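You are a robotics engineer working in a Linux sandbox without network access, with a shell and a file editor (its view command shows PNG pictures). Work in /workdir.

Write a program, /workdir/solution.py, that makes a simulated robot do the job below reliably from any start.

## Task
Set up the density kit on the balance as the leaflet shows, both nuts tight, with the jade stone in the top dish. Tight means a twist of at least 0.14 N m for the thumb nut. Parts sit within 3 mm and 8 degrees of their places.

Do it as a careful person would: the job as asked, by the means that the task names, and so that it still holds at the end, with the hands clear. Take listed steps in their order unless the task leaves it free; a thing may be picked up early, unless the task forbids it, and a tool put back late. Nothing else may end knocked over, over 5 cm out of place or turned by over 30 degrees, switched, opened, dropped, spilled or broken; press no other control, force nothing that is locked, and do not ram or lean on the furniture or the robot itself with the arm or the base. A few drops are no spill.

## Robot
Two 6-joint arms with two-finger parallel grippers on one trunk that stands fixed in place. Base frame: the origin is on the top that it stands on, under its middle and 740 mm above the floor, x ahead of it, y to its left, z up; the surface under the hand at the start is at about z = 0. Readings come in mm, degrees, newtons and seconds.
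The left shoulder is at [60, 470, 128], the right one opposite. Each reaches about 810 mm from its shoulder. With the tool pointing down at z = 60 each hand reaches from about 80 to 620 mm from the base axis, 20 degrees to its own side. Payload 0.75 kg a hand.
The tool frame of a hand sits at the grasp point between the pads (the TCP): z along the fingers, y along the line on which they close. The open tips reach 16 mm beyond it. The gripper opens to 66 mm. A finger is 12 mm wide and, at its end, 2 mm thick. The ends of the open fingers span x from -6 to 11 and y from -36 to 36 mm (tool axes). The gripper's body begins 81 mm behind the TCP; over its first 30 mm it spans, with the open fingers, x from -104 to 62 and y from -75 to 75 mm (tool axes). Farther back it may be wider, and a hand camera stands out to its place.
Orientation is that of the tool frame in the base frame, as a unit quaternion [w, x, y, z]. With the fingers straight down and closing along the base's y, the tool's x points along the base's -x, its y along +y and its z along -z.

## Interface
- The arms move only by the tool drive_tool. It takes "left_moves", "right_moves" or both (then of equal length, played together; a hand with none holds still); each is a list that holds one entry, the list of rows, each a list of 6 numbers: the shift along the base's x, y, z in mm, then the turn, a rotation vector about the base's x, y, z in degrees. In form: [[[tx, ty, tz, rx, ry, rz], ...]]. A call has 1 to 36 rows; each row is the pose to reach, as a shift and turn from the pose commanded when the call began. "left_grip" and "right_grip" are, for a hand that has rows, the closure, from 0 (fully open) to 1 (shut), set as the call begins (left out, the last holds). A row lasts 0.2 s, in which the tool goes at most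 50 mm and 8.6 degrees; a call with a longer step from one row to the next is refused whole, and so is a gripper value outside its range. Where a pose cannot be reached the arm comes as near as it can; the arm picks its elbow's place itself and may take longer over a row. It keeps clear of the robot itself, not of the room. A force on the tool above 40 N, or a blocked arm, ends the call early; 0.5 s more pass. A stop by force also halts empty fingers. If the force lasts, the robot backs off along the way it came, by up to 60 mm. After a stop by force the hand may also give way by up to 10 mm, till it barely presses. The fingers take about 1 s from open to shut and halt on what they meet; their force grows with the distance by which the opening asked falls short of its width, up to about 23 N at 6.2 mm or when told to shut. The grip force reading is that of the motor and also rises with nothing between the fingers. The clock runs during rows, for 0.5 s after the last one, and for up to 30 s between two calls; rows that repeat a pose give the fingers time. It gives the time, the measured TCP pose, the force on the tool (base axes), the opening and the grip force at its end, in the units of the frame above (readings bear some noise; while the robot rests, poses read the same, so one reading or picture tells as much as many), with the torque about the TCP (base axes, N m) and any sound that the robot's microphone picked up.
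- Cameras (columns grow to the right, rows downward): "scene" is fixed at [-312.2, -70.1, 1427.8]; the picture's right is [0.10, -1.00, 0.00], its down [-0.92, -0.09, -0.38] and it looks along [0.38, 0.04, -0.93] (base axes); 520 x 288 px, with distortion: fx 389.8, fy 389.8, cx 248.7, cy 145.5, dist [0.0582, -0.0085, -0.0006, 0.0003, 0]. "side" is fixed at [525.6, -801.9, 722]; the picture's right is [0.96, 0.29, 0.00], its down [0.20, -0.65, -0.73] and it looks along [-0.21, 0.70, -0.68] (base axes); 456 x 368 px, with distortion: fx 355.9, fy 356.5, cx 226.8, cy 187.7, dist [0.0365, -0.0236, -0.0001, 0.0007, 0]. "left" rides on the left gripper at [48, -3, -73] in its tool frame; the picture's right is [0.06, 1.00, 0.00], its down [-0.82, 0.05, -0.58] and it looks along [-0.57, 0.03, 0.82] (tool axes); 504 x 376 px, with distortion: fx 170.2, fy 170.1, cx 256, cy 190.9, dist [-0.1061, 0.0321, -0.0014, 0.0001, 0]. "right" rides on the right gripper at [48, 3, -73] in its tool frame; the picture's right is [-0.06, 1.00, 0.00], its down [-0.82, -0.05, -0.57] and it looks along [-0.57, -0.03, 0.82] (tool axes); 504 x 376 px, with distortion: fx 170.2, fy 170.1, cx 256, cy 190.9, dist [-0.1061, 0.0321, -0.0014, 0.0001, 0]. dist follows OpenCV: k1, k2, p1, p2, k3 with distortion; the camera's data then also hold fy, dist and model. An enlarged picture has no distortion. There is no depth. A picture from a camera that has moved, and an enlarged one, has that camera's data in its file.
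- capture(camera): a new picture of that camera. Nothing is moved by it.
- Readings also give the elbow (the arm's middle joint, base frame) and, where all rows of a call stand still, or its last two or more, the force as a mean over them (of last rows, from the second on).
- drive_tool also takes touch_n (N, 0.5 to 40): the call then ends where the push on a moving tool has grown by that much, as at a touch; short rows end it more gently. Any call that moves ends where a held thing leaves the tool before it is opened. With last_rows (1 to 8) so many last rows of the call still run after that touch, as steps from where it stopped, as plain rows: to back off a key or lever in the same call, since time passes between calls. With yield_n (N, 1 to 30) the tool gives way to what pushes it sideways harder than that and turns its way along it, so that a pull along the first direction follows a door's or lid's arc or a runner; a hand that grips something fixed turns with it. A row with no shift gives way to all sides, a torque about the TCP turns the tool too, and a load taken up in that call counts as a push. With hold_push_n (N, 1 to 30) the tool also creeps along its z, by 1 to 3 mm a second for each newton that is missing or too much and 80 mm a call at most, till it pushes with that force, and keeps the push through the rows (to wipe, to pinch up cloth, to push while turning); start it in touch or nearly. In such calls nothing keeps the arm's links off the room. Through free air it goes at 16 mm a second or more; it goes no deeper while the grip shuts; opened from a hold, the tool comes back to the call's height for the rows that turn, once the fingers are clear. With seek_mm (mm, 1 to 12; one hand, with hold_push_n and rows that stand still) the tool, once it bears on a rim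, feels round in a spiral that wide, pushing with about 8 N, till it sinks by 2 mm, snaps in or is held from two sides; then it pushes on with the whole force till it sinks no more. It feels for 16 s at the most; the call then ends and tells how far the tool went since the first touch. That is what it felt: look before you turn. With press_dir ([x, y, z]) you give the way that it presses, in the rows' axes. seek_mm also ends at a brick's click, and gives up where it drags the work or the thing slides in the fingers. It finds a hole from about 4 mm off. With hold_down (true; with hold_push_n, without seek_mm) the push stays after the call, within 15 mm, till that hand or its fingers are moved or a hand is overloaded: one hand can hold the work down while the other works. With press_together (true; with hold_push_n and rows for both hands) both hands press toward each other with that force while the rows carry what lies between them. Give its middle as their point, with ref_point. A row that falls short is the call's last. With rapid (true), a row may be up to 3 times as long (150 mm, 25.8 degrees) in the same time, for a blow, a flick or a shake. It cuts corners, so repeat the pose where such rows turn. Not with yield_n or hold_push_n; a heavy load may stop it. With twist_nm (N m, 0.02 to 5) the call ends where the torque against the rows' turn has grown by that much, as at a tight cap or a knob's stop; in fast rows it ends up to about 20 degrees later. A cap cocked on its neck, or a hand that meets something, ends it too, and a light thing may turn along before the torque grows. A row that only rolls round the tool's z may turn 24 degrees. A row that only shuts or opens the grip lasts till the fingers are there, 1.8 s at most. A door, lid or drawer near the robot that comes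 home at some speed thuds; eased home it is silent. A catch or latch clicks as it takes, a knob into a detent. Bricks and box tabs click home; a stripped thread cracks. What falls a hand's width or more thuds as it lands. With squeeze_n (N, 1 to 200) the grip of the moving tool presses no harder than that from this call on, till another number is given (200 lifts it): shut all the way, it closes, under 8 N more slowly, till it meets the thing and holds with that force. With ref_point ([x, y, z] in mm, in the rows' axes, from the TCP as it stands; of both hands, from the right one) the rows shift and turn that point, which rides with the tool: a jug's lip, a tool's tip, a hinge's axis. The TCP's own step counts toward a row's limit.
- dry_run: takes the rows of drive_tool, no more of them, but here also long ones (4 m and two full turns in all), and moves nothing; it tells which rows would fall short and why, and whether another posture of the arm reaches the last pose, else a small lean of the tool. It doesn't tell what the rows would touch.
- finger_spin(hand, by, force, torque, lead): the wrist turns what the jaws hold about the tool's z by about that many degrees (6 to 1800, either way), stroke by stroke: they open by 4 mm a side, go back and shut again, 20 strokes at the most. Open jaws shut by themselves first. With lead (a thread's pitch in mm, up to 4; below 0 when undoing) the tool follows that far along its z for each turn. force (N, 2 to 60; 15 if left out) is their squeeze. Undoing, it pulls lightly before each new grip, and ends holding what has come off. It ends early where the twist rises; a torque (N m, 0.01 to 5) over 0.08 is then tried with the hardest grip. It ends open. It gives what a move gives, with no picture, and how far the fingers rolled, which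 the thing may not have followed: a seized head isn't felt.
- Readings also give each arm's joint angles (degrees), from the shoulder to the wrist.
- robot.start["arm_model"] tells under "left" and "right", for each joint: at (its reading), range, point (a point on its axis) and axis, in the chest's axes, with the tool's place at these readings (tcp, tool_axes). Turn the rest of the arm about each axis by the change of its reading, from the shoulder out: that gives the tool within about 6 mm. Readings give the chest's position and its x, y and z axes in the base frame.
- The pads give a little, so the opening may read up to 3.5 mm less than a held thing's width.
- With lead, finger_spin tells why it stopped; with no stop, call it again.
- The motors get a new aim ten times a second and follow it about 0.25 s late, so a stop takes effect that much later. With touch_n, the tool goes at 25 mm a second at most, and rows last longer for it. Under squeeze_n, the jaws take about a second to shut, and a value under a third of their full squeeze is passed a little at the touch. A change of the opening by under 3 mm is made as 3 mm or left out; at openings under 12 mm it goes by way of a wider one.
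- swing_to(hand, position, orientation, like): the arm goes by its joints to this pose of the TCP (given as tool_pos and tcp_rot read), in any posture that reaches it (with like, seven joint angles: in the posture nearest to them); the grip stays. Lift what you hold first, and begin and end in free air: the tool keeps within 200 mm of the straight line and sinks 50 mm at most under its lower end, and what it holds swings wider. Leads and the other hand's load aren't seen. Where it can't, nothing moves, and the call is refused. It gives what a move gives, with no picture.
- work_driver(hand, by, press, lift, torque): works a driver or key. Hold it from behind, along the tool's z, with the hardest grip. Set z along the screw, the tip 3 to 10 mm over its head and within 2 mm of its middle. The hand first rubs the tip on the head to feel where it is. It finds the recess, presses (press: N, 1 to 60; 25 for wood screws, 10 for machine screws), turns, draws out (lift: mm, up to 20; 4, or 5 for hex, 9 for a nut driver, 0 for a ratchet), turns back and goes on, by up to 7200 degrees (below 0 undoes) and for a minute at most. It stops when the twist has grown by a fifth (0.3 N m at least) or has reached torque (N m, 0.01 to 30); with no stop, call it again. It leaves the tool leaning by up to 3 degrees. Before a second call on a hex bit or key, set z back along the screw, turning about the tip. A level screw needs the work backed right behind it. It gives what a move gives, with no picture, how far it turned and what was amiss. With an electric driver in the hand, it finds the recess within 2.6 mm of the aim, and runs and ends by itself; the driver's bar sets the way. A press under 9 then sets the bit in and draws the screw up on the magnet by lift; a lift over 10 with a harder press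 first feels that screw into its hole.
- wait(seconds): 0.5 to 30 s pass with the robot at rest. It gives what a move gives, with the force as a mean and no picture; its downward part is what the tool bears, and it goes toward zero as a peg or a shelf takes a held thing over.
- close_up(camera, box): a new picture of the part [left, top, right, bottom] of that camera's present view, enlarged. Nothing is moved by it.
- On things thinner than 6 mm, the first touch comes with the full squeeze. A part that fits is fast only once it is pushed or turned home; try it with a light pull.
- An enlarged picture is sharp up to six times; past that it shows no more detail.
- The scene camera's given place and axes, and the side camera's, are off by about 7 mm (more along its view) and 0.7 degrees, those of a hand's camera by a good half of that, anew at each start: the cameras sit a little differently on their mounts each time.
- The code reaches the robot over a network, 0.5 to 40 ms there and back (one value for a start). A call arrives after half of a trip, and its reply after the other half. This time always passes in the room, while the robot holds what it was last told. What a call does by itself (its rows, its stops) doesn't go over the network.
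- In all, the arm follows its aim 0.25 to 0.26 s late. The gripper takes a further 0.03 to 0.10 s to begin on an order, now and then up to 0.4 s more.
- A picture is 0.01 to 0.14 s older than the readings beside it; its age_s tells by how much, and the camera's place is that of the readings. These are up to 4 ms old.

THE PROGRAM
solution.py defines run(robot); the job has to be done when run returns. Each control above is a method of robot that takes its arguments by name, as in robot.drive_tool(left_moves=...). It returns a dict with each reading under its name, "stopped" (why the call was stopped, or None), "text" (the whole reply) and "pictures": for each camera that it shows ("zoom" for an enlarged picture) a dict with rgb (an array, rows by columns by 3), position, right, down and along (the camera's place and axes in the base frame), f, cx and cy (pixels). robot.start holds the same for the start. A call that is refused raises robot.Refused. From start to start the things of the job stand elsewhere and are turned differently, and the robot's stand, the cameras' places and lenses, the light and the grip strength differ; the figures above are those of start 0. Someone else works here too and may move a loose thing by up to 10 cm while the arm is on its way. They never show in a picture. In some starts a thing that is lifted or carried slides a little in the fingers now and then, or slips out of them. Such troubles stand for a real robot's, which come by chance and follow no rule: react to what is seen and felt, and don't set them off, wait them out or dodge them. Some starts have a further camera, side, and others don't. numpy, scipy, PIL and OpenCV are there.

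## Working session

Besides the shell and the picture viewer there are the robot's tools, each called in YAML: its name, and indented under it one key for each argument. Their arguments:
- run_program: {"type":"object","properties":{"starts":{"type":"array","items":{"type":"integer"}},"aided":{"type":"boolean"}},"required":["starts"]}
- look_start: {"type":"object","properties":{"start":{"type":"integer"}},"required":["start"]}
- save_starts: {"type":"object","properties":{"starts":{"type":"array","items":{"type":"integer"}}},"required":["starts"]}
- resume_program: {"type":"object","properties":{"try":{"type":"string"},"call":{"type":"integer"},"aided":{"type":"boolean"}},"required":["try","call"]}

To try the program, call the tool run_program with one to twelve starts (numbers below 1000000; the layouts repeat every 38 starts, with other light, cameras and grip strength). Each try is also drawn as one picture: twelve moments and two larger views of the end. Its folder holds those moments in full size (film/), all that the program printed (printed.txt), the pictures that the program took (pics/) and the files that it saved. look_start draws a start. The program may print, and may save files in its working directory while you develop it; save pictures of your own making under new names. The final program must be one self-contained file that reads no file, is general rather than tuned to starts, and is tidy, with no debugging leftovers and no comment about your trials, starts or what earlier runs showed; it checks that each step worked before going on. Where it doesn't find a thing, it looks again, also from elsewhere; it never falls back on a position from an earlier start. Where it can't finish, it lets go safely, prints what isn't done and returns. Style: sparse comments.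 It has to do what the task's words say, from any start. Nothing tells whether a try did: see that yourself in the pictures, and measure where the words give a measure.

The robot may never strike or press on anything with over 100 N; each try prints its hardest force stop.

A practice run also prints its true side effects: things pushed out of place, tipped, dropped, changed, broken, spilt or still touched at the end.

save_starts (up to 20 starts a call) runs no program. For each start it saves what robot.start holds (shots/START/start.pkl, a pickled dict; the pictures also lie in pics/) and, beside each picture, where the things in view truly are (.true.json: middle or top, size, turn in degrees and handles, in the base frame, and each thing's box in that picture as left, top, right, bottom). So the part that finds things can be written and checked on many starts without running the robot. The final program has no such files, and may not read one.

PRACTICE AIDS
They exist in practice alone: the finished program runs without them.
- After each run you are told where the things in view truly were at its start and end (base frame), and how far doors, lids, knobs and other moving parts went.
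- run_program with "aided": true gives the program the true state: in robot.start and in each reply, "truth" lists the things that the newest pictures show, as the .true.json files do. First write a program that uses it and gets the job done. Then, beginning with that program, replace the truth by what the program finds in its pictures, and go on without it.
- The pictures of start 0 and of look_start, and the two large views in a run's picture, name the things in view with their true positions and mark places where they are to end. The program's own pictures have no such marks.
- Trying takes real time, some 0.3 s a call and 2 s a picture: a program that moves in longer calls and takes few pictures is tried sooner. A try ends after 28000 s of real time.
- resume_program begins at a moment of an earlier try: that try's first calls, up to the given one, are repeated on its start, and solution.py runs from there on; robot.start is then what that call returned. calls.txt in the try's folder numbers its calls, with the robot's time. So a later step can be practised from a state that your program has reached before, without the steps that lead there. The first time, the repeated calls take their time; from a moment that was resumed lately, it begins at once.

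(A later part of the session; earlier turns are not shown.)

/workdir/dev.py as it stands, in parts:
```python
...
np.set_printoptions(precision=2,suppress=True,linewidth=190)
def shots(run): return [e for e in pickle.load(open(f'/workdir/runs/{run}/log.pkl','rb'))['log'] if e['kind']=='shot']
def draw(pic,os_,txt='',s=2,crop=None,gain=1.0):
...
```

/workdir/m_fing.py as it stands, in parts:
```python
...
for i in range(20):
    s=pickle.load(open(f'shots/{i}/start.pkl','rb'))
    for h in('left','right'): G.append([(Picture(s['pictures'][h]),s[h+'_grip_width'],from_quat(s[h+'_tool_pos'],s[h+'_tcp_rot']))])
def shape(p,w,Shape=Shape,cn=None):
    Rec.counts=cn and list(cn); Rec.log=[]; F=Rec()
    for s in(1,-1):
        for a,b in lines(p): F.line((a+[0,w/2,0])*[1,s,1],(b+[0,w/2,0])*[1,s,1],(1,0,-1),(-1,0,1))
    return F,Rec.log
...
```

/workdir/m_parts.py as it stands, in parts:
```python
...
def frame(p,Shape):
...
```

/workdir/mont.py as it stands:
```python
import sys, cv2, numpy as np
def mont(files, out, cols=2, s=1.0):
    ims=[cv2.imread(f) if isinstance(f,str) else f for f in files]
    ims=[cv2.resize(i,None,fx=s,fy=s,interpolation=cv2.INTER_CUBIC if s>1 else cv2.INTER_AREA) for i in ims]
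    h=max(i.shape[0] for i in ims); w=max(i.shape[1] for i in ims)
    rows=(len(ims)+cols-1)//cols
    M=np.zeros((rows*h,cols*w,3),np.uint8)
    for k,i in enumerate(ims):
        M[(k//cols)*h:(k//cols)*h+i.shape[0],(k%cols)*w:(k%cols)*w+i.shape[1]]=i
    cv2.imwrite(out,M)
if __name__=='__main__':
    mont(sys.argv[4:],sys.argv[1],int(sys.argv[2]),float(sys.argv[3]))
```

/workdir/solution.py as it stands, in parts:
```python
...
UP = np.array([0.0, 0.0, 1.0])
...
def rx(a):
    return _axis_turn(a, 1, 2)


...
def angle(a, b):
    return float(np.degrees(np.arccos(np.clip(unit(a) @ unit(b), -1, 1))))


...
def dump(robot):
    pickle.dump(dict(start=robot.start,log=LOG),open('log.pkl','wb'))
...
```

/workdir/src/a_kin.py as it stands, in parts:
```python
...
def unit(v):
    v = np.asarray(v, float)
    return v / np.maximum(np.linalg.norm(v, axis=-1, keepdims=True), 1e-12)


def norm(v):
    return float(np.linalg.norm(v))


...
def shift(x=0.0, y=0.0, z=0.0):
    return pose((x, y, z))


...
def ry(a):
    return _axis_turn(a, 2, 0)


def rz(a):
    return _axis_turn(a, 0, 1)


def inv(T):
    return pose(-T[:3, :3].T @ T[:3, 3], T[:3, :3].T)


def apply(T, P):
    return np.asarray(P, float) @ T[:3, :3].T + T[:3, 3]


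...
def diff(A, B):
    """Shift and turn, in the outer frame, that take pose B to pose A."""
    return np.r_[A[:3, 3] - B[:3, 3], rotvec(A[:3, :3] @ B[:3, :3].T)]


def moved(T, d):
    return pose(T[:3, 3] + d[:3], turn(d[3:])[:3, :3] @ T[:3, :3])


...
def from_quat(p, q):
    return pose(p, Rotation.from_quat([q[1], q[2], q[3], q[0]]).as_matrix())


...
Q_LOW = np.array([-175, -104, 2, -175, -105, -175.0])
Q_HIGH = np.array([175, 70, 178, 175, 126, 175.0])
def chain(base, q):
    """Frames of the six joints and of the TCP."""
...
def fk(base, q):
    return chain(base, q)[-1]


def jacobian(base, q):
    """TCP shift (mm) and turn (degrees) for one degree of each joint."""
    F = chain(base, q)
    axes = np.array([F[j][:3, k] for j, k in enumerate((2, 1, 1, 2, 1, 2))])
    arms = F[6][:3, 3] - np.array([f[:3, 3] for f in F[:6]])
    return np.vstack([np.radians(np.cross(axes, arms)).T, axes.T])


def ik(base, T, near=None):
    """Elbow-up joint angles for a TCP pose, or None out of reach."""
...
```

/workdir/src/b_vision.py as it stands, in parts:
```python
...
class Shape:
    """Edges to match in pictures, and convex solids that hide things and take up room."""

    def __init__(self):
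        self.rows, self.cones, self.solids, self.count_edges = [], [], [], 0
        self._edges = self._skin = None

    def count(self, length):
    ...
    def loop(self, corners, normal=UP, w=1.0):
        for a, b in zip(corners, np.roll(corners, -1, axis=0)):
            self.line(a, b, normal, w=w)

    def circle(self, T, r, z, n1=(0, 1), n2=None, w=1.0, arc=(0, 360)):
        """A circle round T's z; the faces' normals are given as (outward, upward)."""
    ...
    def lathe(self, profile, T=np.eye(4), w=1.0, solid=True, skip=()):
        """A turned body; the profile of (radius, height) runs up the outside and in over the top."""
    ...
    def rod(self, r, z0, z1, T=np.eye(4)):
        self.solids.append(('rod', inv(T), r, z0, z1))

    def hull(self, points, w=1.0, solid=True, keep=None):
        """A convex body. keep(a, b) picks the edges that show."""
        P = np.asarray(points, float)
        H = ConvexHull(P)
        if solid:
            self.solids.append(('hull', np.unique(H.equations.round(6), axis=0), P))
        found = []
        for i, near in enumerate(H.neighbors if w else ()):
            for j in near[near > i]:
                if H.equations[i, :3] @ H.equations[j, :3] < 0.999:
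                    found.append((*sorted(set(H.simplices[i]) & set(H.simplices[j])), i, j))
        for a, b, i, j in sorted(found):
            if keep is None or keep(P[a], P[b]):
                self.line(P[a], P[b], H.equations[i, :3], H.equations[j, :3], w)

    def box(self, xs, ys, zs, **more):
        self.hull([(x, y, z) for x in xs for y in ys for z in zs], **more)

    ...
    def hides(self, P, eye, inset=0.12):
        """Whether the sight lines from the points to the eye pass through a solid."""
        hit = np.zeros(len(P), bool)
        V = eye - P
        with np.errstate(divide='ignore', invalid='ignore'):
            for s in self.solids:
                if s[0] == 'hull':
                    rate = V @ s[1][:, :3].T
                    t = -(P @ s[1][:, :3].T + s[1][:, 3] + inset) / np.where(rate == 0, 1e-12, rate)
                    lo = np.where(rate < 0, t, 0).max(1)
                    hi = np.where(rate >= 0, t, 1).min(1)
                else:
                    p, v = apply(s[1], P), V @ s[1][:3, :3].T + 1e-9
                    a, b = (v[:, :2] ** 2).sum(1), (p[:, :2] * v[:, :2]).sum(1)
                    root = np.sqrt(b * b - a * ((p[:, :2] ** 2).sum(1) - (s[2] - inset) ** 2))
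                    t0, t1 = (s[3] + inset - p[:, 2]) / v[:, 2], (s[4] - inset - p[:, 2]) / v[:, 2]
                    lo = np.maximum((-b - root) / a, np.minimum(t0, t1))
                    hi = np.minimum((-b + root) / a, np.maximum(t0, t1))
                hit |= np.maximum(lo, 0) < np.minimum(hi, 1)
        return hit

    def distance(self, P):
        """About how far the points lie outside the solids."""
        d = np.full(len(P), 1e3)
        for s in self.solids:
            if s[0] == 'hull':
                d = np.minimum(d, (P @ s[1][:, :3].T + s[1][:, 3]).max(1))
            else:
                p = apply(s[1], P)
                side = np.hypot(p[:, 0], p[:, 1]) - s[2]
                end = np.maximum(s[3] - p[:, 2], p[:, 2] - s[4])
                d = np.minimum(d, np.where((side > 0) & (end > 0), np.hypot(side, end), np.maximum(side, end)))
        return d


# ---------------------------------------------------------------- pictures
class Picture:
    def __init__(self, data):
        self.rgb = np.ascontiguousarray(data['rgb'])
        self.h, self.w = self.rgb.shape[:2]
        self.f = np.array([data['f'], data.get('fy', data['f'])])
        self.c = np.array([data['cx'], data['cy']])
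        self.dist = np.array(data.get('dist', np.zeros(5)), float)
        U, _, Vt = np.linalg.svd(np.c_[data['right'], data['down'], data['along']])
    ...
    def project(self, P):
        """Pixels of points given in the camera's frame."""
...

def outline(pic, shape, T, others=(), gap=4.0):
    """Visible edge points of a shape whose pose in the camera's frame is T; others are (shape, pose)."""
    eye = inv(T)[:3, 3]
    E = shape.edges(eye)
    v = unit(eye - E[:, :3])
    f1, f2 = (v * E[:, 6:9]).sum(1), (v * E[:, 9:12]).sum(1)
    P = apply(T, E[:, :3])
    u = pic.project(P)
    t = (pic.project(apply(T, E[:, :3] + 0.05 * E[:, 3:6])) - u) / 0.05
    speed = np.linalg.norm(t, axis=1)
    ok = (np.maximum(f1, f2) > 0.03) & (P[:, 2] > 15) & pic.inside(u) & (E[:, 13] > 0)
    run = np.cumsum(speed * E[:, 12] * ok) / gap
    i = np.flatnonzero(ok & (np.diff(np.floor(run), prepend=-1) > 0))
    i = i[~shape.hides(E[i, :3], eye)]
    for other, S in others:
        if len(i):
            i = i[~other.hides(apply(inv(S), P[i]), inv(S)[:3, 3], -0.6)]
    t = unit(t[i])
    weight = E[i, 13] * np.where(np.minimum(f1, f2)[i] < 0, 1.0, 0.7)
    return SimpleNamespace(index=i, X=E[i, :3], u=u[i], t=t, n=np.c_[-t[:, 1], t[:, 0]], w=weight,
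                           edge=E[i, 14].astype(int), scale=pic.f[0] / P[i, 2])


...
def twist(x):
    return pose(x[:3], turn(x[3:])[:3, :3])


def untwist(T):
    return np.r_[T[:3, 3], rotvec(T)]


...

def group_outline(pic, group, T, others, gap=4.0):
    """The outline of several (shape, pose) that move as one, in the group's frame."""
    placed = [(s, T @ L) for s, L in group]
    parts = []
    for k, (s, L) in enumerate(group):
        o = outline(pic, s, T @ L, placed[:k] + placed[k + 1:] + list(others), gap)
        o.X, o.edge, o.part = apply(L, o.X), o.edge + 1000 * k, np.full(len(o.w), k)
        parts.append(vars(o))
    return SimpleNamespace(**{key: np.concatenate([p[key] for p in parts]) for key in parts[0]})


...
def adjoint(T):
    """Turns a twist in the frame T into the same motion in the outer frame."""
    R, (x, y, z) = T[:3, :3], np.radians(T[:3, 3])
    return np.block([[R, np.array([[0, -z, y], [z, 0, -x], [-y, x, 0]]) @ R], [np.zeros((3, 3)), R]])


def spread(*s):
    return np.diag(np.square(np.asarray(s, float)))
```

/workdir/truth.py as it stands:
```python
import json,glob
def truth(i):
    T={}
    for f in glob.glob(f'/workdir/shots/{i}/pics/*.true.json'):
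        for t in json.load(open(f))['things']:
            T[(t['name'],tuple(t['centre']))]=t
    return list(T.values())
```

```bash
cd /workdir; python3 - <<'E'
s=open('src/b_vision.py').read()
s=s.replace('''    def __init__(self):
        self.rows, self.cones, self.solids, self.count_edges = [], [], [], 0
        self._edges = self._skin = None
''','''    def __init__(self, clear=False):
        self.rows, self.cones, self.solids, self.corners, self.count_edges = [], [], [], [], 0
        self.clear, self._edges, self._skin = clear, None, None
''')
s=s.replace('''        self.solids.append(('rod', inv(T), r, z0, z1))
''','''        self.solids.append(('rod', inv(T), r, z0, z1))
        a = np.linspace(0, 2 * np.pi, 4 + min(int(1.3 * r), 28), endpoint=False)
        for k, (x, y) in enumerate(r * np.c_[np.cos(a), np.sin(a)]):
            self._trace(*apply(T, [(x, y, z0), (x, y, z1)]), 12 if k % 3 == 0 else 1e4)

    def _trace(self, a, b, gap):
        self.corners.append(np.linspace(a, b, 2 + int(norm(b - a) / gap)))
''')
s=s.replace("for i, near in enumerate(H.neighbors if w else ()):","for i, near in enumerate(H.neighbors):")
s=s.replace('''            if keep is None or keep(P[a], P[b]):
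''','''            if solid:
                self._trace(P[a], P[b], max(5.0, norm(P[a] - P[b]) / 30))
            if w and (keep is None or keep(P[a], P[b])):
''')
s=s.replace('''        hit = np.zeros(len(P), bool)
        V = eye - P
''','''        hit = np.zeros(len(P), bool)
        V = eye - P
        low, high = self.skin()[1:]
        to = (low + high) / 2 - P
        t = np.clip((to * V).sum(1) / (V * V).sum(1), 0, 1)
        if self.clear or not (np.linalg.norm(to - t[:, None] * V, axis=1) < norm(high - low) / 2).any():
            return hit
''')
s=s.replace('''    def distance(self, P):
        """About how far the points lie outside the solids."""
        d = np.full(len(P), 1e3)
''','''    def skin(self):
        """Points along the solids' edges, and the corners of the box round them."""
        if self._skin is None:
            P = np.unique(np.vstack(self.corners).round(2), axis=0)
            self._skin = P, P.min(0), P.max(0)
        return self._skin

    def distance(self, P, limit):
        """About how near the points come to the solids, up to the limit."""
        low, high = self.skin()[1:]
        P = P[((P > low - limit) & (P < high + limit)).all(1)]
        if not len(P):
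            return limit
        d = np.full(len(P), float(limit))
''')
s=s.replace('''np.maximum(side, end)))
        return d
''','''np.maximum(side, end)))
        return float(d.min())


def gap(a, A, b, B, limit):
    """The room between the shapes a and b at the poses A and B, up to the limit."""
    (Pa, a0, a1), (Pb, b0, b1) = a.skin(), b.skin()
    if norm(apply(A, (a0 + a1) / 2) - apply(B, (b0 + b1) / 2)) > (norm(a1 - a0) + norm(b1 - b0)) / 2 + limit:
        return limit
    T = inv(B) @ A
    return min(b.distance(apply(T, Pa), limit), a.distance(apply(inv(T), Pb), limit))
''')
s=s.replace("others=(), gap=4.0)","others=(), spacing=4.0)").replace("* ok) / gap","* ok) / spacing").replace("others, gap=4.0)","others, spacing=4.0)").replace("list(others), gap)","list(others), spacing)")
open('src/b_vision.py','w').write(s)
E
cat > src/c_models.py <<'E'


# ---------------------------------------------------------------- the kit (origins at the feet)
def turned(*profile, clear=False, **more):
    s = Shape(clear)
    s.lathe(profile, **more)
    return s


def rectangle(x, y, z, a, b=None):
    return [(x + i * a, y + j * (b or a), z) for i, j in ((-1, -1), (1, -1), (1, 1), (-1, 1))]


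def balance_shape():
    """The origin lies under the pin and the display faces -y."""
    s = Shape()
    knee, low = np.array([-74, 41.5]), np.array([-112, 19.6])
    s.hull([(x, y, z) for x in (-100, 100) for y, z in ((72, 3.8), (72, 41.5), knee, low, (-112, 3.8))])
    for y in (-58, 58):
        s.loop(rectangle(0, y, 41.5, 20.5, 4.6))
    s.lathe([(9, 41.5), (9, 52), (8, 53), (0, 53)])
    s.hull([p for a, z in ((6, 53), (6, 62.8), (4.8, 64)) for p in rectangle(0, 0, z, a)])
    d = unit(low - knee)
    s.loop([(x, *(knee + t * d)) for x, t in ((-90, 3.7), (90, 3.7), (90, 38.5), (-90, 38.5))], (0, d[1], -d[0]))
    return s


def frame_shape():
    s = Shape()
    for k in (-1, 1):
        s.box((k * 10.9, k * 92), (-8.8, 8.8), (0, 12), keep=lambda a, b: max(abs(a[0]), abs(b[0])) > 20)
        s.lathe([(5, 12), (5, 128.6), (4.6, 129), (2.4, 129), (2.4, 150.3), (1.7, 151), (0, 151)], shift(k * 50))
        s.lathe([(3.5, 12), (3.5, 22), (2.5, 23), (0, 23)], shift(k * 79.7))
        for z, n in ((0, (0, -1)), (12, (0, 1))):
            s.circle(rz(90 - 90 * k), 14, z, (1, 0), n, arc=(39, 141))
    s.rod(14, 0, 12)
    s.loop(rectangle(0, 0, 12, 6.2))
    return s


def bridge_shape():
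    s = Shape()
    s.box((-20, 20), (-62, 62), (34.2, 39))
    for k in (-1, 1):
        s.box((-20, 20), (k * 54.3, k * 62), (0, 34.2))
        s.lathe([(8.8, 39), (8.8, 55), (0, 55)], shift(0, k * 43.1))
        s.loop(rectangle(0, k * 43.1, 55, 4.2))
    s.lathe([(31, 34.2), (31, 45), (28, 45), (27, 44), (27, 39)], skip=(4,))
    return s


def post_shape():
    s = Shape()
    s.box((-4, 4), (-4, 4), (0, 78), keep=lambda a, b: not (a[1] == b[1] == 4 and a[2] == b[2] == 78))
    s.box((-4, 4), (4, 21.1), (70, 78), keep=lambda a, b: a[1] != b[1])
    s.lathe([(5.6, 70), (5.6, 78), (3.3, 78), (3.3, 70)], shift(0, 25), skip=(3,))
    return s


def bar_shape():
    s = Shape()
    s.box((-64, 64), (-16, 16), (0, 10))
    for x, r in ((-50, 2.9), (0, 11.6), (50, 2.9)):
        s.circle(shift(x), r, 10)
    return s


def hanger_shape():
    s = turned((15, 102), (15, 111.5), (14.3, 112.2), (4, 112.2), (4, 118.2), (3.2, 119), (0, 119))
    s.lathe([(8.8, 0), (8.8, 7), (7.8, 7)])
    s.lathe([(1.4, 7), (1.4, 94)], skip=(0, 1))
    return s


def holder_shape():
    s = Shape()
    s.box((-85, 85), (-30, 30), (0, 19.6))
    s.box((-30, 85), (18.5, 30), (19.6, 120.5))
    s.box((-30, 85), (-26, 30), (120.5, 128))
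    s.loop(rectangle(-64.2, -10, 19.6, 4.4))
    return s


def leaflet_shape():
    """The origin lies under the middle of the lower edge and the sheet leans back along +y."""
    s = Shape()
    s.hull([(x, y, z) for x in (-210, 210) for y, z in ((0, 0), (170, 265), (193, 0))], w=0)
    s.loop([(-210, 0, 1), (210, 0, 1), (210, 170, 265), (-210, 170, 265)], unit((0, -265, 170)))
    return s


def gripper_shapes():
    body = Shape()
    for xs, y, zs in (((-27, 27), 75, (-115, -81)), ((-35, 32), 32, (-215, -115)), ((-106, -30), 24, (-135, -80)),
                      ((27, 66), 17, (-102, -62))):
        body.box(xs, (-y, y), zs, w=0)
    cuts = ((-1.5, 9.5, 2, 16.1), (-7, 12.5, 10, 0), (-22, 24, 40, -48), (-22, 24, 42, -81))
    fingers = {k: Shape() for k in (-1, 1)}
    for k, finger in fingers.items():
        finger.hull([(x, k * y, z) for x0, x1, thick, z in cuts for x in (x0, x1) for y in (0, thick)], w=0)
    return body, fingers


def fingertips_shape(width):
    """The fingers' edges that the hand's camera sees, in the tool's frame."""
    s = Shape(clear=True)
    a, b = np.array([9.015, 0.132, 16.127]), np.array([-0.974, -0.142, 15.322])
    da, db = np.array([0.181, 0.496, -1]), np.array([-0.367, 0.103, -1])
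    for k in (-1, 1):
        for ends in ((a + 0.06 * (b - a), b + 0.06 * (a - b)), (a + da / 2, a + 30 * da), (b + db / 2, b + 45 * db)):
            s.line(*((np.array(ends) + (0, width / 2, 0)) * (1, k, 1)), (1, 0, -1), (-1, 0, 1))
    s.rod(1, -1, 0)
    return s


def room_shapes():
    """The table, the left wall, the wall ahead, the camera mast and the arms' feet."""
    table, mast, feet = Shape(), Shape(), Shape()
    table.box((-300, 900), (-800, 800), (-50, 0), w=0)
    walls = Shape()
    walls.box((-300, 900), (600, 700), (0, 900), w=0)
    walls.box((730, 900), (-800, 600), (0, 900), w=0)
    mast.rod(50, 0, 60)
    mast.rod(32, 60, 800)
    for y in (-470, 470):
        feet.rod(108, 0, 25, shift(60, y))
        feet.rod(72, 25, 170, shift(60, y))
    return table, walls, mast, feet


def grasp(point, floor, azimuth, tilt):
    """The tool's pose with the point between its pads and its tips at the height floor or above.

    The tool points toward the azimuth as it tilts, with its camera on the low side."""
    t = np.radians(abs(tilt))
    depth = np.clip((point[2] - floor - 5.5 * np.sin(t)) / np.cos(t), 2.6, 12)
    height = max(point[2], floor + 5.5 * np.sin(t) + depth * np.cos(t))
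    return shift(point[0], point[1], height) @ rz(azimuth) @ ry(180 - tilt) @ shift(-4, 0, depth - 16)


TILTS = (-35, -20, -10, 0, 10, 20, 30, 40, 50)


def round_grips(width, height, floor, best=15, tilts=TILTS):
    return [(grasp((0, 0, height), floor, 0, t), width, ((t - best) / 35) ** 2) for t in tilts]


def frame_grips():
    return [(grasp((50, 0, 116), 0, a + skew, t), 10, ((t - 10) / 35) ** 2 + abs(skew) / 20)
            for a in (-90, 90) for skew in (-25, 0, 25) for t in TILTS[:-1]]


def bridge_grips():
    return [(grasp((0, -43, 37), 26, a, t), 40, ((t - 15) / 35) ** 2 + (a < 0)) for a in (90, -90) for t in TILTS]


def bar_grips():
    return [(grasp((x, 0, 5), 1.5, 0, t), 32, ((t - 15) / 35) ** 2 + abs(x + 20) / 40)
            for x in (-20, 0) for t in TILTS]


def post_grips():
    """By the head, to stand the post up."""
    return [(grasp((0, 0, 68), 0, a, t), 8, ((t - 20) / 35) ** 2 + 2 * (a < 0)) for a in (90, -90) for t in TILTS]


def lying_post_grips():
    """Across the shaft, to take it from the table."""
    return [(shift(z=z) @ rz(side) @ ry(90) @ rz(flip) @ ry(-t) @ shift(-4, 0, -13.4 - abs(t) / 30), 8,
             abs(t) / 25 + abs(z - 24) / 20)
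            for side in (0, 90, 180, 270) for flip in (0, 180) for t in (-25, 0, 15, 30) for z in (24, 44)]


def kind(shape, period, grips=()):
    """A period of 0 marks a round thing, else it is the turn after which the thing looks the same."""
    return SimpleNamespace(shape=shape, period=period, grips=list(grips))


KINDS = {
    'balance': kind(balance_shape(), 360),
    'holder': kind(holder_shape(), 360),
    'leaflet': kind(leaflet_shape(), 360),
    'collar': kind(turned((20, 0), (20, 8.5), (19.5, 9), (10.4, 9), (9.6, 8.2), (9.6, 0), skip=(5,)), 0,
                   round_grips(40, 4.5, 1.5)),
    'frame': kind(frame_shape(), 180, frame_grips()),
    'weight': kind(turned((11, 0), (12, 1), (12, 11), (11, 12), (5, 12), (4, 11), (4, 0), skip=(6,)), 0,
                   round_grips(24, 6.5, 2)),
    'bridge': kind(bridge_shape(), 180, bridge_grips()),
    'beaker': kind(turned((26, 0), (26, 70), (24, 70), clear=True), 0, round_grips(52, 52, 0)),
    'post': kind(post_shape(), 360, post_grips()),
    'thermometer': kind(turned((2.3, 0), (2.3, 68), (4.9, 68), (4.9, 83.2), (4.1, 84), (0, 84), skip=(1,)), 0,
                        round_grips(10, 77, 70.5, 25)),
    'bar': kind(bar_shape(), 180, bar_grips()),
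    'nut': kind(turned((7, 0), (7, 4), (11, 4), (11, 12.4), (10.4, 13), (2.85, 13), (2.85, 5), skip=(6,)), 0,
                round_grips(22, 8.5, 2.5, 5)),
    'hanger': kind(hanger_shape(), 0, round_grips(30, 107.5, 103.5, 25, TILTS + (58,))),
    'dish': kind(turned((9.8, 0), (9.8, 7), (15.8, 8), (17, 9.2), (17, 16.4), (16.4, 17), (15.5, 17), (14, 15.5),
                        (14, 12), skip=(8,)), 0, round_grips(34, 13, 6, 25, TILTS + (58,))),
    'jade': kind(turned((10.5, 0), (10.5, 6), (9.2, 10), (6, 12.9), (0, 14), skip=(1, 2, 3)), 0,
                 round_grips(21, 6, 3, 10)),
}
BODY, FINGERS = gripper_shapes()
ROOM = room_shapes()
E
cat > src/d_belief.py <<'E'


# ---------------------------------------------------------------- what is known: one Kalman filter over a tree of poses
class Belief:
    def __init__(self):
        self.P, self.nodes = np.zeros((0, 0)), []

    def claim(self, cov):
        n = len(self.P)
        self.P = np.pad(self.P, (0, 6))
        self.P[n:, n:] = cov
        return slice(n, n + 6)

    def between(self, node, base):
        """How the state's errors twist the node, in its own frame, against the base."""
        return adjoint(inv(node.pose)) @ (node.rates() - (base.rates() if base else 0))

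    def doubt(self, node, base=None):
        J = self.between(node, base)
        return J @ self.P @ J.T

    def learn(self, J, H, pull):
        """Take in a measurement of J times the error, with the information H and the information vector pull."""
        PJ = self.P @ J.T
        K = PJ @ np.linalg.inv(np.eye(len(H)) + H @ J @ PJ)
        self.P -= K @ H @ PJ.T
        self.P = (self.P + self.P.T) / 2
        step = K @ pull
        for node in self.nodes:
            node.nudge(step)

    def pin(self, node, base, wanted, sigma):
        """Take in that the node stands at the pose wanted on the base."""
        H = np.linalg.inv(spread(*sigma))
        self.learn(self.between(node, base), H, H @ untwist(inv(node.on(base)) @ wanted))

    def rewrite(self, slot, J):
        A = np.eye(len(self.P))
        A[slot] = J
        self.P = A @ self.P @ A.T

    def blur(self, slot, cov, keep=1.0):
        self.P[slot] *= keep
        self.P[:, slot] *= keep
        self.P[slot, slot] += cov


class Node:
    def __init__(self, belief, parent, local, cov):
        self.belief, self.parent, self.local, self.slot = belief, parent, local, belief.claim(cov)
        belief.nodes.append(self)

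    @property
    def pose(self):
        return self.parent.pose @ self.local if self.parent else self.local

    def on(self, base):
        return inv(base.pose) @ self.pose if base else self.pose

    def rates(self):
        J = self.parent.rates() if self.parent else np.zeros((6, len(self.belief.P)))
        J[:, self.slot] += adjoint(self.pose)
        return J

    def nudge(self, step):
        self.local = self.local @ twist(step[self.slot])

    def hang_on(self, parent):
        self.belief.rewrite(self.slot, self.belief.between(self, parent))
        self.parent, self.local = parent, self.on(parent)

    def put(self, parent, local, cov):
        self.parent, self.local = parent, local
        self.belief.blur(self.slot, cov, 0.0)

    def loosen(self, cov):
        self.belief.blur(self.slot, cov)


class Thing(Node):
    def __init__(self, belief, name):
        super().__init__(belief, None, np.eye(4), np.eye(6))
        self.name, self.kind = name, KINDS[name]
        self.shape, self.found, self.done = self.kind.shape, False, False

    def turns(self):
        """The turns that leave it looking the same."""
        return [rz(a) for a in range(0, 360, self.kind.period or 15)]

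    def relabel(self, S):
        J = np.zeros((6, len(self.belief.P)))
        J[:, self.slot] = adjoint(inv(S))
        self.belief.rewrite(self.slot, J)
        self.local = self.local @ S

    def rides_on(self, node):
        return self.parent is node or isinstance(self.parent, Thing) and self.parent.rides_on(node)


class Hand:
    """The tool's true pose: the joints as read, with fixed offsets and some play that changes with the posture."""
    PLAY = spread(0.06, 0.12, 0.15, 0.15, 0.2, 0.12)

    def __init__(self, belief, base, q):
        self.belief, self.base, self.q = belief, base, q
        J = jacobian(base, q)[:3]
        self.slot = belief.claim(np.linalg.inv(np.eye(6) / 1.9 ** 2 + J.T @ J / 12 ** 2))
        self.play_slot = belief.claim(self.PLAY)
        self.offset, self.play = np.zeros(6), np.zeros(6)
        self.nudge(np.zeros(len(belief.P)))
        belief.nodes.append(self)

    @property
    def error(self):
        return self.offset + self.play

    def rates(self):
        J = np.zeros((6, len(self.belief.P)))
        J[:, self.slot] = J[:, self.play_slot] = adjoint(pose(self.pose[:3, 3])) @ jacobian(self.base, self.q + self.error)
        return J

    def nudge(self, step):
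        self.offset, self.play = self.offset + step[self.slot], self.play + step[self.play_slot]
        self.pose = fk(self.base, self.q + self.error)

    def read(self, q):
        keep = np.exp(-(norm(q - self.q) + 0.15) / 45)
        self.belief.blur(self.play_slot, (1 - keep * keep) * self.PLAY, keep)
        self.q, self.play = q, keep * self.play
        self.pose = fk(self.base, q + self.error)
E
cat > src/e_arm.py <<'E'


# ---------------------------------------------------------------- driving the soft arms
class Trouble(Exception):
    pass


def gravity(base, q):
    """The torques (N m) that the arm's own weight puts on its joints."""
    F = chain(base, q)
    torque = np.zeros(6)
    for k, centre, mass in ((1, (30, 0, 210), 0.8), (2, (0, 0, 105), 0.32), (3, (0, 0, -50), 0.41),
                            (4, (0, 0, 45), 0.12), (5, (-12, 0, 100), 0.75)):
        for j in range(1, k + 1):
            (x, y, _), axis = apply(F[k], centre) - F[j][:3, 3], F[j][:3, (2, 1, 1, 2, 1, 2)[j]]
            torque[j] += 0.00981 * mass * (x * axis[1] - y * axis[0])
    return torque


class Lag:
    """How far each joint's aim has to lead it: sag, friction and a passing drift, learnt from every free move."""
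    DRIFT = np.array([0.08, 0.12, 0.22, 0.1, 0.15, 0.12])

    def __init__(self):
        self.x = np.array([(0, 0, 0.19, 0, 0), (-0.15, -0.14, 0.55, 0.085, 0), (-0.1, -0.08, 0.2, 0.06, 0),
                           (0, -0.6, 0.17, 0.2, 0), (0.05, -0.4, 0.26, 0.2, 0), (0, 0, 0.22, 0, 0)])
        self.P = np.array([spread(0.15, s, 0.1, s / 2, d)
                           for s, d in zip((0, 0.04, 0.04, 0.3, 0.4, 0), self.DRIFT)])

    @staticmethod
    def terms(load, way):
        return np.stack([np.ones(6), load, way, way * np.abs(load), np.ones(6)], 1)

    def lead(self, load, way):
        return (self.terms(load, way) * self.x).sum(1)

    def learn(self, load, way, seen):
        for j, h in enumerate(self.terms(load, way)):
            x, P = self.x[j], self.P[j]
            x[4] *= 0.7
            P[4] *= 0.7
            P[:, 4] *= 0.7
            P += spread(0.025, 0, 0.005, 0, 0.71 * self.DRIFT[j])
            if way[j]:
                gain = P @ h / (h @ P @ h + 0.12 ** 2)
                x += gain * np.clip(seen[j] - h @ x, -1.2, 1.2)
                P -= np.outer(gain, h @ P)


class Arm:
    JITTER = np.array([0.12, 0.15, 0.16, 0.17, 0.2, 0.16])

    def __init__(self, robot, belief, side):
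        self.robot, self.side, self.sign = robot, side, 1 if side == 'left' else -1
        self.base = np.array([60, 470 * self.sign, 128.0])
        self.reply, self.width = robot.start, robot.start[side + '_grip_width']
        self.aim = self.read_pose(robot.start)
        self.hand = Hand(belief, self.base, ik(self.base, self.aim))
        self.lag, self.held = Lag(), None
        self.wide = Picture(robot.start['pictures'][side])
        self.camera = Node(belief, self.hand, inv(self.aim) @ self.wide.given, spread(3, 3, 6, 0.4, 0.4, 0.4))

    def read_pose(self, reply):
        return from_quat(reply[self.side + '_tool_pos'], reply[self.side + '_tcp_rot'])

    @property
    def q(self):
        """The joints' true angles, as far as they are known."""
        return self.hand.q + self.hand.error

    def take(self, reply):
        if self.side + '_tool_pos' not in reply:
            return
        self.reply, self.width = reply, reply[self.side + '_grip_width']
        q = ik(self.base, self.read_pose(reply), self.hand.q)
        if q is None:
            q = np.array(reply[self.side + '_joint angles'])[[0, 1, 3, 4, 5, 6]] * ([-self.sign, 1, 1] * 2)
            q[[4, 5]] *= -self.sign
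        self.hand.read(q)

    def joints(self, T):
        return ik(self.base, T, self.q)

    def aim_for(self, q, way):
        read = q - self.hand.error
        read = read + self.lag.lead(gravity(self.base, read), way)
        read[2] = max(read[2], 17)
        return fk(self.base, np.clip(read, Q_LOW, Q_HIGH))

    def send(self, aims, **options):
        """Play the commanded poses, in as few calls as the tool allows; gives the reason for a stop."""
        aims = list(aims)
        for _ in range(40):
            rows, last = [], np.zeros(6)
            while aims and len(rows) < 36 and norm(last[3:]) < 140:
                row = diff(aims[0], self.aim)
                share = max(norm(row[:3] - last[:3]) / 48, norm(row[3:] - last[3:]) / 8.3)
                if share > 1:
                    row = last + (row - last) / np.ceil(share)
                else:
                    aims.pop(0)
                rows.append(row)
                last = row
            reply = self.robot.drive_tool(**{self.side + '_moves': [np.round(rows, 4).tolist()]}, **options)
            self.aim = moved(self.aim, last)
            self.take(reply)
            if reply['stopped']:
                self.aim = self.read_pose(reply)
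                return reply['stopped']
            if not aims:
                break
        return None

    def follow(self, path, pace=1.0, free=True, rest=2, **options):
        """Run through the true joint angles of the path, leading each joint by its lag."""
        path = np.array([self.q] + list(path))
        poses = [fk(self.base, q) for q in path]
        steps = [diff(b, a) for a, b in zip(poses, poses[1:])]
        length = np.r_[0, np.cumsum([max(norm(d[:3]) / 36, norm(d[3:]) / 7.2, np.abs(dq).max() / 7.2, 1e-6) / pace
                                     for d, dq in zip(steps, np.diff(path, axis=0))])]
        n = max(1, int(np.ceil(length[-1] + min(length[-1], 2.5) - 0.3)))
        speed = np.minimum(np.minimum(np.arange(n) + 1.0, 0.7 * (n - np.arange(n))), 3)
        at = np.r_[0, np.cumsum(speed)] / speed.sum() * length[-1]
        points = np.array([np.interp(at, length, column) for column in path.T]).T
        idle = np.ptp(path, axis=0) < 0.04
        aims, way = [], np.zeros(6)
        for before, q in zip(points, points[1:]):
            way = np.where(idle, 0, np.where(np.abs(q - before) > 0.002, np.sign(q - before), way))
            if not aims:
                aims.append(self.aim_for(before, 0.6 * way))
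            aims.append(self.aim_for(q, way))
        stopped = self.send(aims + aims[-1:] * rest, **options)
        if free and not stopped:
            q = self.hand.q
            self.lag.learn(gravity(self.base, q), way, ik(self.base, self.aim, q) - q)
        return stopped

    def line(self, T, start=None):
        """Joint angles along the straight way of the tool to the pose T."""
        start = self.hand.pose if start is None else start
        d = diff(T, start)
        n = int(max(norm(d[:3]) / 12, norm(d[3:]) / 5)) + 1
        path = [self.joints(moved(start, d * (i + 1) / n)) for i in range(n)]
        if any(q is None for q in path):
            raise Trouble('the %s arm does not reach that far' % self.side)
        return path

    def correct(self, T, point, weights):
        """One small move of the few joints that bring the point, carried by the tool, best to where T has it."""
        now = self.hand.pose
        lever = adjoint(pose(now[:3, 3] - point))
        J = weights @ lever @ jacobian(self.base, self.q)
        miss = weights @ np.r_[apply(T @ inv(now), point) - point, diff(T, now)[3:]]
        noise = (J * J).sum(0) * self.JITTER ** 2
        best, least = None, 0.9 * miss @ miss
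        for mask in range(1, 64):
            use = [j for j in range(6) if mask >> j & 1]
            dq = np.linalg.solve(J[:, use].T @ J[:, use] + 0.02 * np.eye(len(use)), J[:, use].T @ miss)
            cost = norm(miss - J[:, use] @ dq) ** 2 + 0.5 * noise[use].sum()
            if cost < least:
                best, least = (use, dq), cost
        if best:
            q = self.q
            q[best[0]] += best[1]
            self.follow([q], 0.4)
        return best is not None

    def relax(self):
        """Take the push off whatever the tool bears on."""
        self.send([self.aim_for(self.q, np.zeros(6))] * 2)

    def grip(self, width, **options):
        self.send([self.aim], **{self.side + '_grip': float(np.clip(1 - width / 66, 0, 1))}, **options)

    def gripper(self, T=None, width=None):
        T, half = self.hand.pose if T is None else T, (self.width if width is None else width) / 2
        return [(BODY, T)] + [(FINGERS[k], T @ shift(y=k * half)) for k in (-1, 1)]
E
```

```text
(no output)
```

```bash
cd /workdir; python3 - <<'E'
s=open('src/e_arm.py').read()
s=s.replace('''[[0, 1, 3, 4, 5, 6]] * ([-self.sign, 1, 1] * 2)
            q[[4, 5]] *= -self.sign
''','''[[0, 1, 3, 4, 5, 6]]
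            q[[0, 3, 5]] *= -self.sign
''')
open('src/e_arm.py','w').write(s)
E
cat > src/f_plan.py <<'E'


# ---------------------------------------------------------------- choosing postures, grips and ways
FOREARM = Shape()
FOREARM.rod(38, -30, 320)
NEVER = 1e3


def raised(T, height):
    return shift(z=height) @ T


def opening(width):
    return min(66.0, width + 18)


def strain(arm, q):
    """How awkward the posture is."""
    if q is None or q[2] < 31 or not 14 < q[4] < 121 or abs(q[3]) > 115 or abs(q[5]) > 165 or q[2] > 168:
        return NEVER
    elbow = arm.sign * (arm.base[1] + 306 * np.sin(np.radians(q[1] + 11.2)) * np.sin(np.radians(q[0])))
    if elbow > 535 or abs(q[0]) > 125:
        return NEVER
    return (max(0, 62 - q[2]) / 22) ** 2 + (max(0, 35 - q[4], q[4] - 105) / 14) ** 2 + (q[3] / 80) ** 2 + (q[5] / 170) ** 4


class Planner:
    def __init__(self, arms, things):
        self.arms, self.things = arms, things

    def other(self, arm):
        return self.arms[arm is self.arms[0]]

    def obstacles(self, arm, skip=(), partner=False):
        out = [(s, np.eye(4)) for s in ROOM]
        out += [(t.shape, t.pose) for t in self.things if t.found and t not in skip and t is not arm.held]
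        if partner:
            other = self.other(arm)
            out += other.gripper() + [(FOREARM, chain(other.base, other.q)[2])]
        return out

    @staticmethod
    def room(parts, obstacles, limit):
        for a, A in parts:
            for b, B in obstacles:
                limit = gap(a, A, b, B, limit)
                if limit <= 0:
                    return limit
        return limit

    def crowding(self, arm, T, width, rise, obstacles):
        """How tight it is for the gripper at the pose T and on the way straight up from it."""
        body, fingers = 20.0, 6.0
        for height in np.linspace(0, rise, int(rise / 30) + 2):
            parts = arm.gripper(raised(T, height), width)
            body = self.room(parts[:1], obstacles, body)
            fingers = self.room([(s, raised(S, 5 * (height == 0))) for s, S in parts[1:]], obstacles, fingers)
            if body < 5 or fingers < 2:
                return NEVER
        if self.room([(FOREARM, chain(arm.base, arm.joints(T))[2])], obstacles, 20) < 20:
            return NEVER
        return ((20 - body) / 9) ** 2 + ((6 - fingers) / 2.5) ** 2

    @staticmethod
    def effort(arm, T, rise):
        low = strain(arm, ik(arm.base, T))
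        return NEVER if low == NEVER else 0.6 * low + 0.4 * strain(arm, ik(arm.base, raised(T, rise)))

    def best_pose(self, arm, poses, G, width, rise, obstacles, limit=50.0):
        """Of the poses of a thing, the cost and index of the best one for the grip G."""
        best = limit, None
        for cost, k in sorted((self.effort(arm, X @ G, rise), k) for k, X in enumerate(poses)):
            if cost >= best[0]:
                break
            cost += self.crowding(arm, poses[k] @ G, width, rise, obstacles)
            best = min(best, (cost, k), key=lambda c: c[0])
        return best

    def holds(self, thing, poses, grips, rise, spare):
        """For each arm and grip that will do at one of the poses: the cost and the index of that pose."""
        out = {}
        for arm in self.arms:
            obstacles = self.obstacles(arm, [thing])
            for i, (G, width, _) in enumerate(grips):
                cost, k = self.best_pose(arm, poses, G, min(66, width + spare), rise, obstacles, 15.0)
                if k is not None:
                    out[arm, i] = cost, k
        return out

    def spots(self, thing, arms, count=10):
        """Free places on the table, those first that the arms reach with ease."""
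        P = thing.shape.skin()[0] @ thing.pose[:3, :3].T
        pad = Shape()
        pad.rod(np.hypot(P[:, 0], P[:, 1]).max() + 25, 1, 60)
        obstacles = self.obstacles(arms[0], [thing])[1:]
        grid = [(x, y) for x in range(90, 541, 30) for y in range(-420, 421, 30)]
        out = []
        for x, y in sorted(grid, key=lambda p: sum((norm(p - arm.base[:2]) - 380) ** 2 for arm in arms)):
            if all(np.hypot(x - a, y - b) > 50 for a, b in out) and self.room([(pad, shift(x, y))], obstacles, 5) > 4:
                out.append((x, y))
                if len(out) == count:
                    break
        return out

    def stopover(self, thing, rest, grips, first, second):
        """Where to put the thing down so that a hold of first brings it and one of second takes it on.

        Both map (arm, grip index) to a cost; rest is the thing's pose on the table, but for its place."""
        best = NEVER, None, None
        yaws = [rz(a) @ rest for a in range(0, 360, 30)]
        for a, b in ((a, b) for a in self.arms for b in self.arms):
            ends = [sorted((c, i) for (arm, i), c in end.items() if arm is mine)[:4] for end, mine in ((first, a), (second, b))]
            if not all(ends) or ends[0][0][0] + ends[1][0][0] >= best[0]:
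                continue
            obstacles = self.obstacles(a, [thing])
            for x, y in self.spots(thing, (a, b)):
                for Y in yaws if thing.kind.period else yaws[:1]:
                    poses = [shift(x, y) @ Y @ S for S in thing.turns()]
                    total, legs = 0, []
                    for end, arm, later in ((ends[0], a, ends[1][0][0]), (ends[1], b, 0)):
                        leg = best[0] - total - later, None, None
                        for cost, i in end:
                            if cost < leg[0]:
                                G, width, _ = grips[i]
                                more, k = self.best_pose(arm, poses, G, opening(width), 45, obstacles, min(leg[0] - cost, 15))
                                leg = leg if k is None else (cost + more, i, k)
                        if leg[1] is None:
                            break
                        total += leg[0]
                        legs.append(leg)
                    else:
                        best = total + 0.1, (a, legs[0][1]), poses[legs[0][2]]
        return best

    def meeting(self, giver, G1, G2, thing):
        """The cost and pose of the thing in the air at which the giver, holding it by G1, offers it for the grip G2."""
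        taker = self.other(giver)
        for back in (0, 25):
            if self.room(giver.gripper(G1, 28), taker.gripper(G2 @ shift(z=-back), 28), 10) < 10:
                return NEVER, None
        down, across = unit(G1[:3, 2] + G2[:3, 2]), unit(G2[:3, 2] - G1[:3, 2]) * giver.sign
        level = inv(pose((G1[:3, 3] + G2[:3, 3]) / 2, np.c_[np.cross(across, -down), across, -down]))
        poses = [shift(x, y, z) @ rz(yaw) @ ry(pitch) @ rx(roll) @ level for x in (220, 320, 400) for y in (-80, 80)
                 for z in (150, 260) for yaw in (-25, 0, 25) for pitch in (-25, 0) for roll in (-15, 15)]
        obstacles = self.obstacles(giver, [thing])
        costs = [strain(giver, ik(giver.base, X @ G1)) + strain(taker, ik(taker.base, X @ G2)) for X in poses]
        for k in np.argsort(costs)[:40]:
            X = poses[k]
            parts = giver.gripper(X @ G1) + taker.gripper(X @ G2) + [(thing.shape, X)]
            if costs[k] < 20 and self.room(parts, obstacles, 40) >= 40:
                return costs[k], X
        return NEVER, None

    def view(self, arm, point, distance, taken=()):
        """A pose from which the hand's camera sees the point, unlike the poses taken."""
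        obstacles, options = self.obstacles(arm), []
        for azimuth in range(0, 360, 20):
            for tilt in (-10, 5, 20, 35, 50):
                R = rz(azimuth) @ ry(180 - tilt)
                T = pose(point) @ R @ ry(-12) @ shift(z=-distance) @ ry(12) @ shift(-48, 0, 73)
                alike = sum(max(0, 1 - norm(diff(T, S)[3:]) / 90) for S in taken)
                options.append((strain(arm, ik(arm.base, T)) + 6 * alike + (tilt / 70) ** 2, T))
        for cost, T in sorted(options, key=lambda o: o[0]):
            if cost < NEVER and self.room(arm.gripper(T, 66), obstacles, 35) >= 35:
                return T
        return None

    def way(self, arm, T):
        """Joint angles along a clear way to the pose T."""
        start, goal = arm.q, ik(arm.base, T)
        if goal is None:
            raise Trouble('the %s arm does not reach that far' % arm.side)
        obstacles = self.obstacles(arm, partner=True)
        ends = [(fk(arm.base, q)[:3, 3], self.free(arm, q, obstacles, 30)) for q in (start, goal)]

        def worst(path, floor):
            least = 0.0
            for q in sorted(path, key=lambda q: fk(arm.base, q)[2, 3]):
                p = fk(arm.base, q)[:3, 3]
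                need = min([30] + [room - 3 + 0.15 * norm(p - at) for at, room in ends])
                least = min(least, self.free(arm, q, obstacles, need) - need if need > 0 else 0)
                if least <= floor:
                    break
            return least

        best = -15.0, None
        for vias in self.detours(arm, start, goal):
            path = self.sample(arm, [start] + vias + [goal])
            if all(strain(arm, q) < NEVER or min(norm(q - start), norm(q - goal)) < 25 for q in path):
                best = max(best, (worst(path, best[0]), path), key=lambda b: b[0])
                if best[0] == 0:
                    break
        if best[1] is None:
            raise Trouble('the %s arm finds no clear way' % arm.side)
        return best[1]

    def free(self, arm, q, obstacles, limit):
        F = chain(arm.base, q)
        parts = arm.gripper(F[6]) + [(FOREARM, F[2])]
        if arm.held:
            parts.append((arm.held.shape, F[6] @ arm.held.local))
        return self.room(parts, obstacles, limit)

    @staticmethod
    def sample(arm, corners):
        path = []
        for a, b in zip(corners, corners[1:]):
            n = int(max(norm(diff(fk(arm.base, a), fk(arm.base, b))[:3]) / 18, np.abs(b - a).max() / 4)) + 1
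            path += list(np.linspace(a, b, n + 1)[1:])
        return path

    @staticmethod
    def detours(arm, start, goal):
        def above(q, height):
            T = fk(arm.base, q)
            inward = unit(np.r_[arm.base[:2] - T[:2, 3], 0])
            for pull in (0, 20, 45, 75, 110, 150, -40, -90):
                up = ik(arm.base, pose(pull * inward) @ raised(T, height))
                if strain(arm, up) < NEVER:
                    return [up]
            return []

        yield []
        z = [fk(arm.base, q)[2, 3] for q in (start, goal)]
        for top in max(z) + np.array([0, 40, 90, 150]):
            yield above(start, top - z[0]) + above(goal, top - z[1])
        chance = np.random.default_rng(0)
        for _ in range(150):
            a, b = above(start, chance.uniform(10, 150)), above(goal, chance.uniform(10, 150))
            middle = (start + goal) / 2 + chance.normal(0, (12, 15, 20, 15, 15, 25)) - (0, 12, 0, 0, 0, 0)
            yield a + [middle] + b
E
cat > src/g_eyes.py <<'E'


# ---------------------------------------------------------------- seeing
class Eyes:
    def __init__(self, robot, belief, arms, things):
        self.robot, self.belief, self.arms, self.things = robot, belief, arms, things
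        self.wide = Picture(robot.start['pictures']['scene'])
        self.camera, self.side = Node(belief, None, self.wide.given, spread(7, 7, 14, 0.7, 0.7, 0.7)), 'scene'

    def picture(self, owner, points=None):
        """A picture from the camera of an arm or of the scene, enlarged round the points if they are given."""
        wide, box = owner.wide, None
        if points is not None:
            size = np.array([wide.w, wide.h], float)
            u = np.clip(wide.project(apply(inv(owner.camera.pose), points)), 0, size)
            share = max(((u.max(0) - u.min(0) + 8) / size).max(), 1 / 6)
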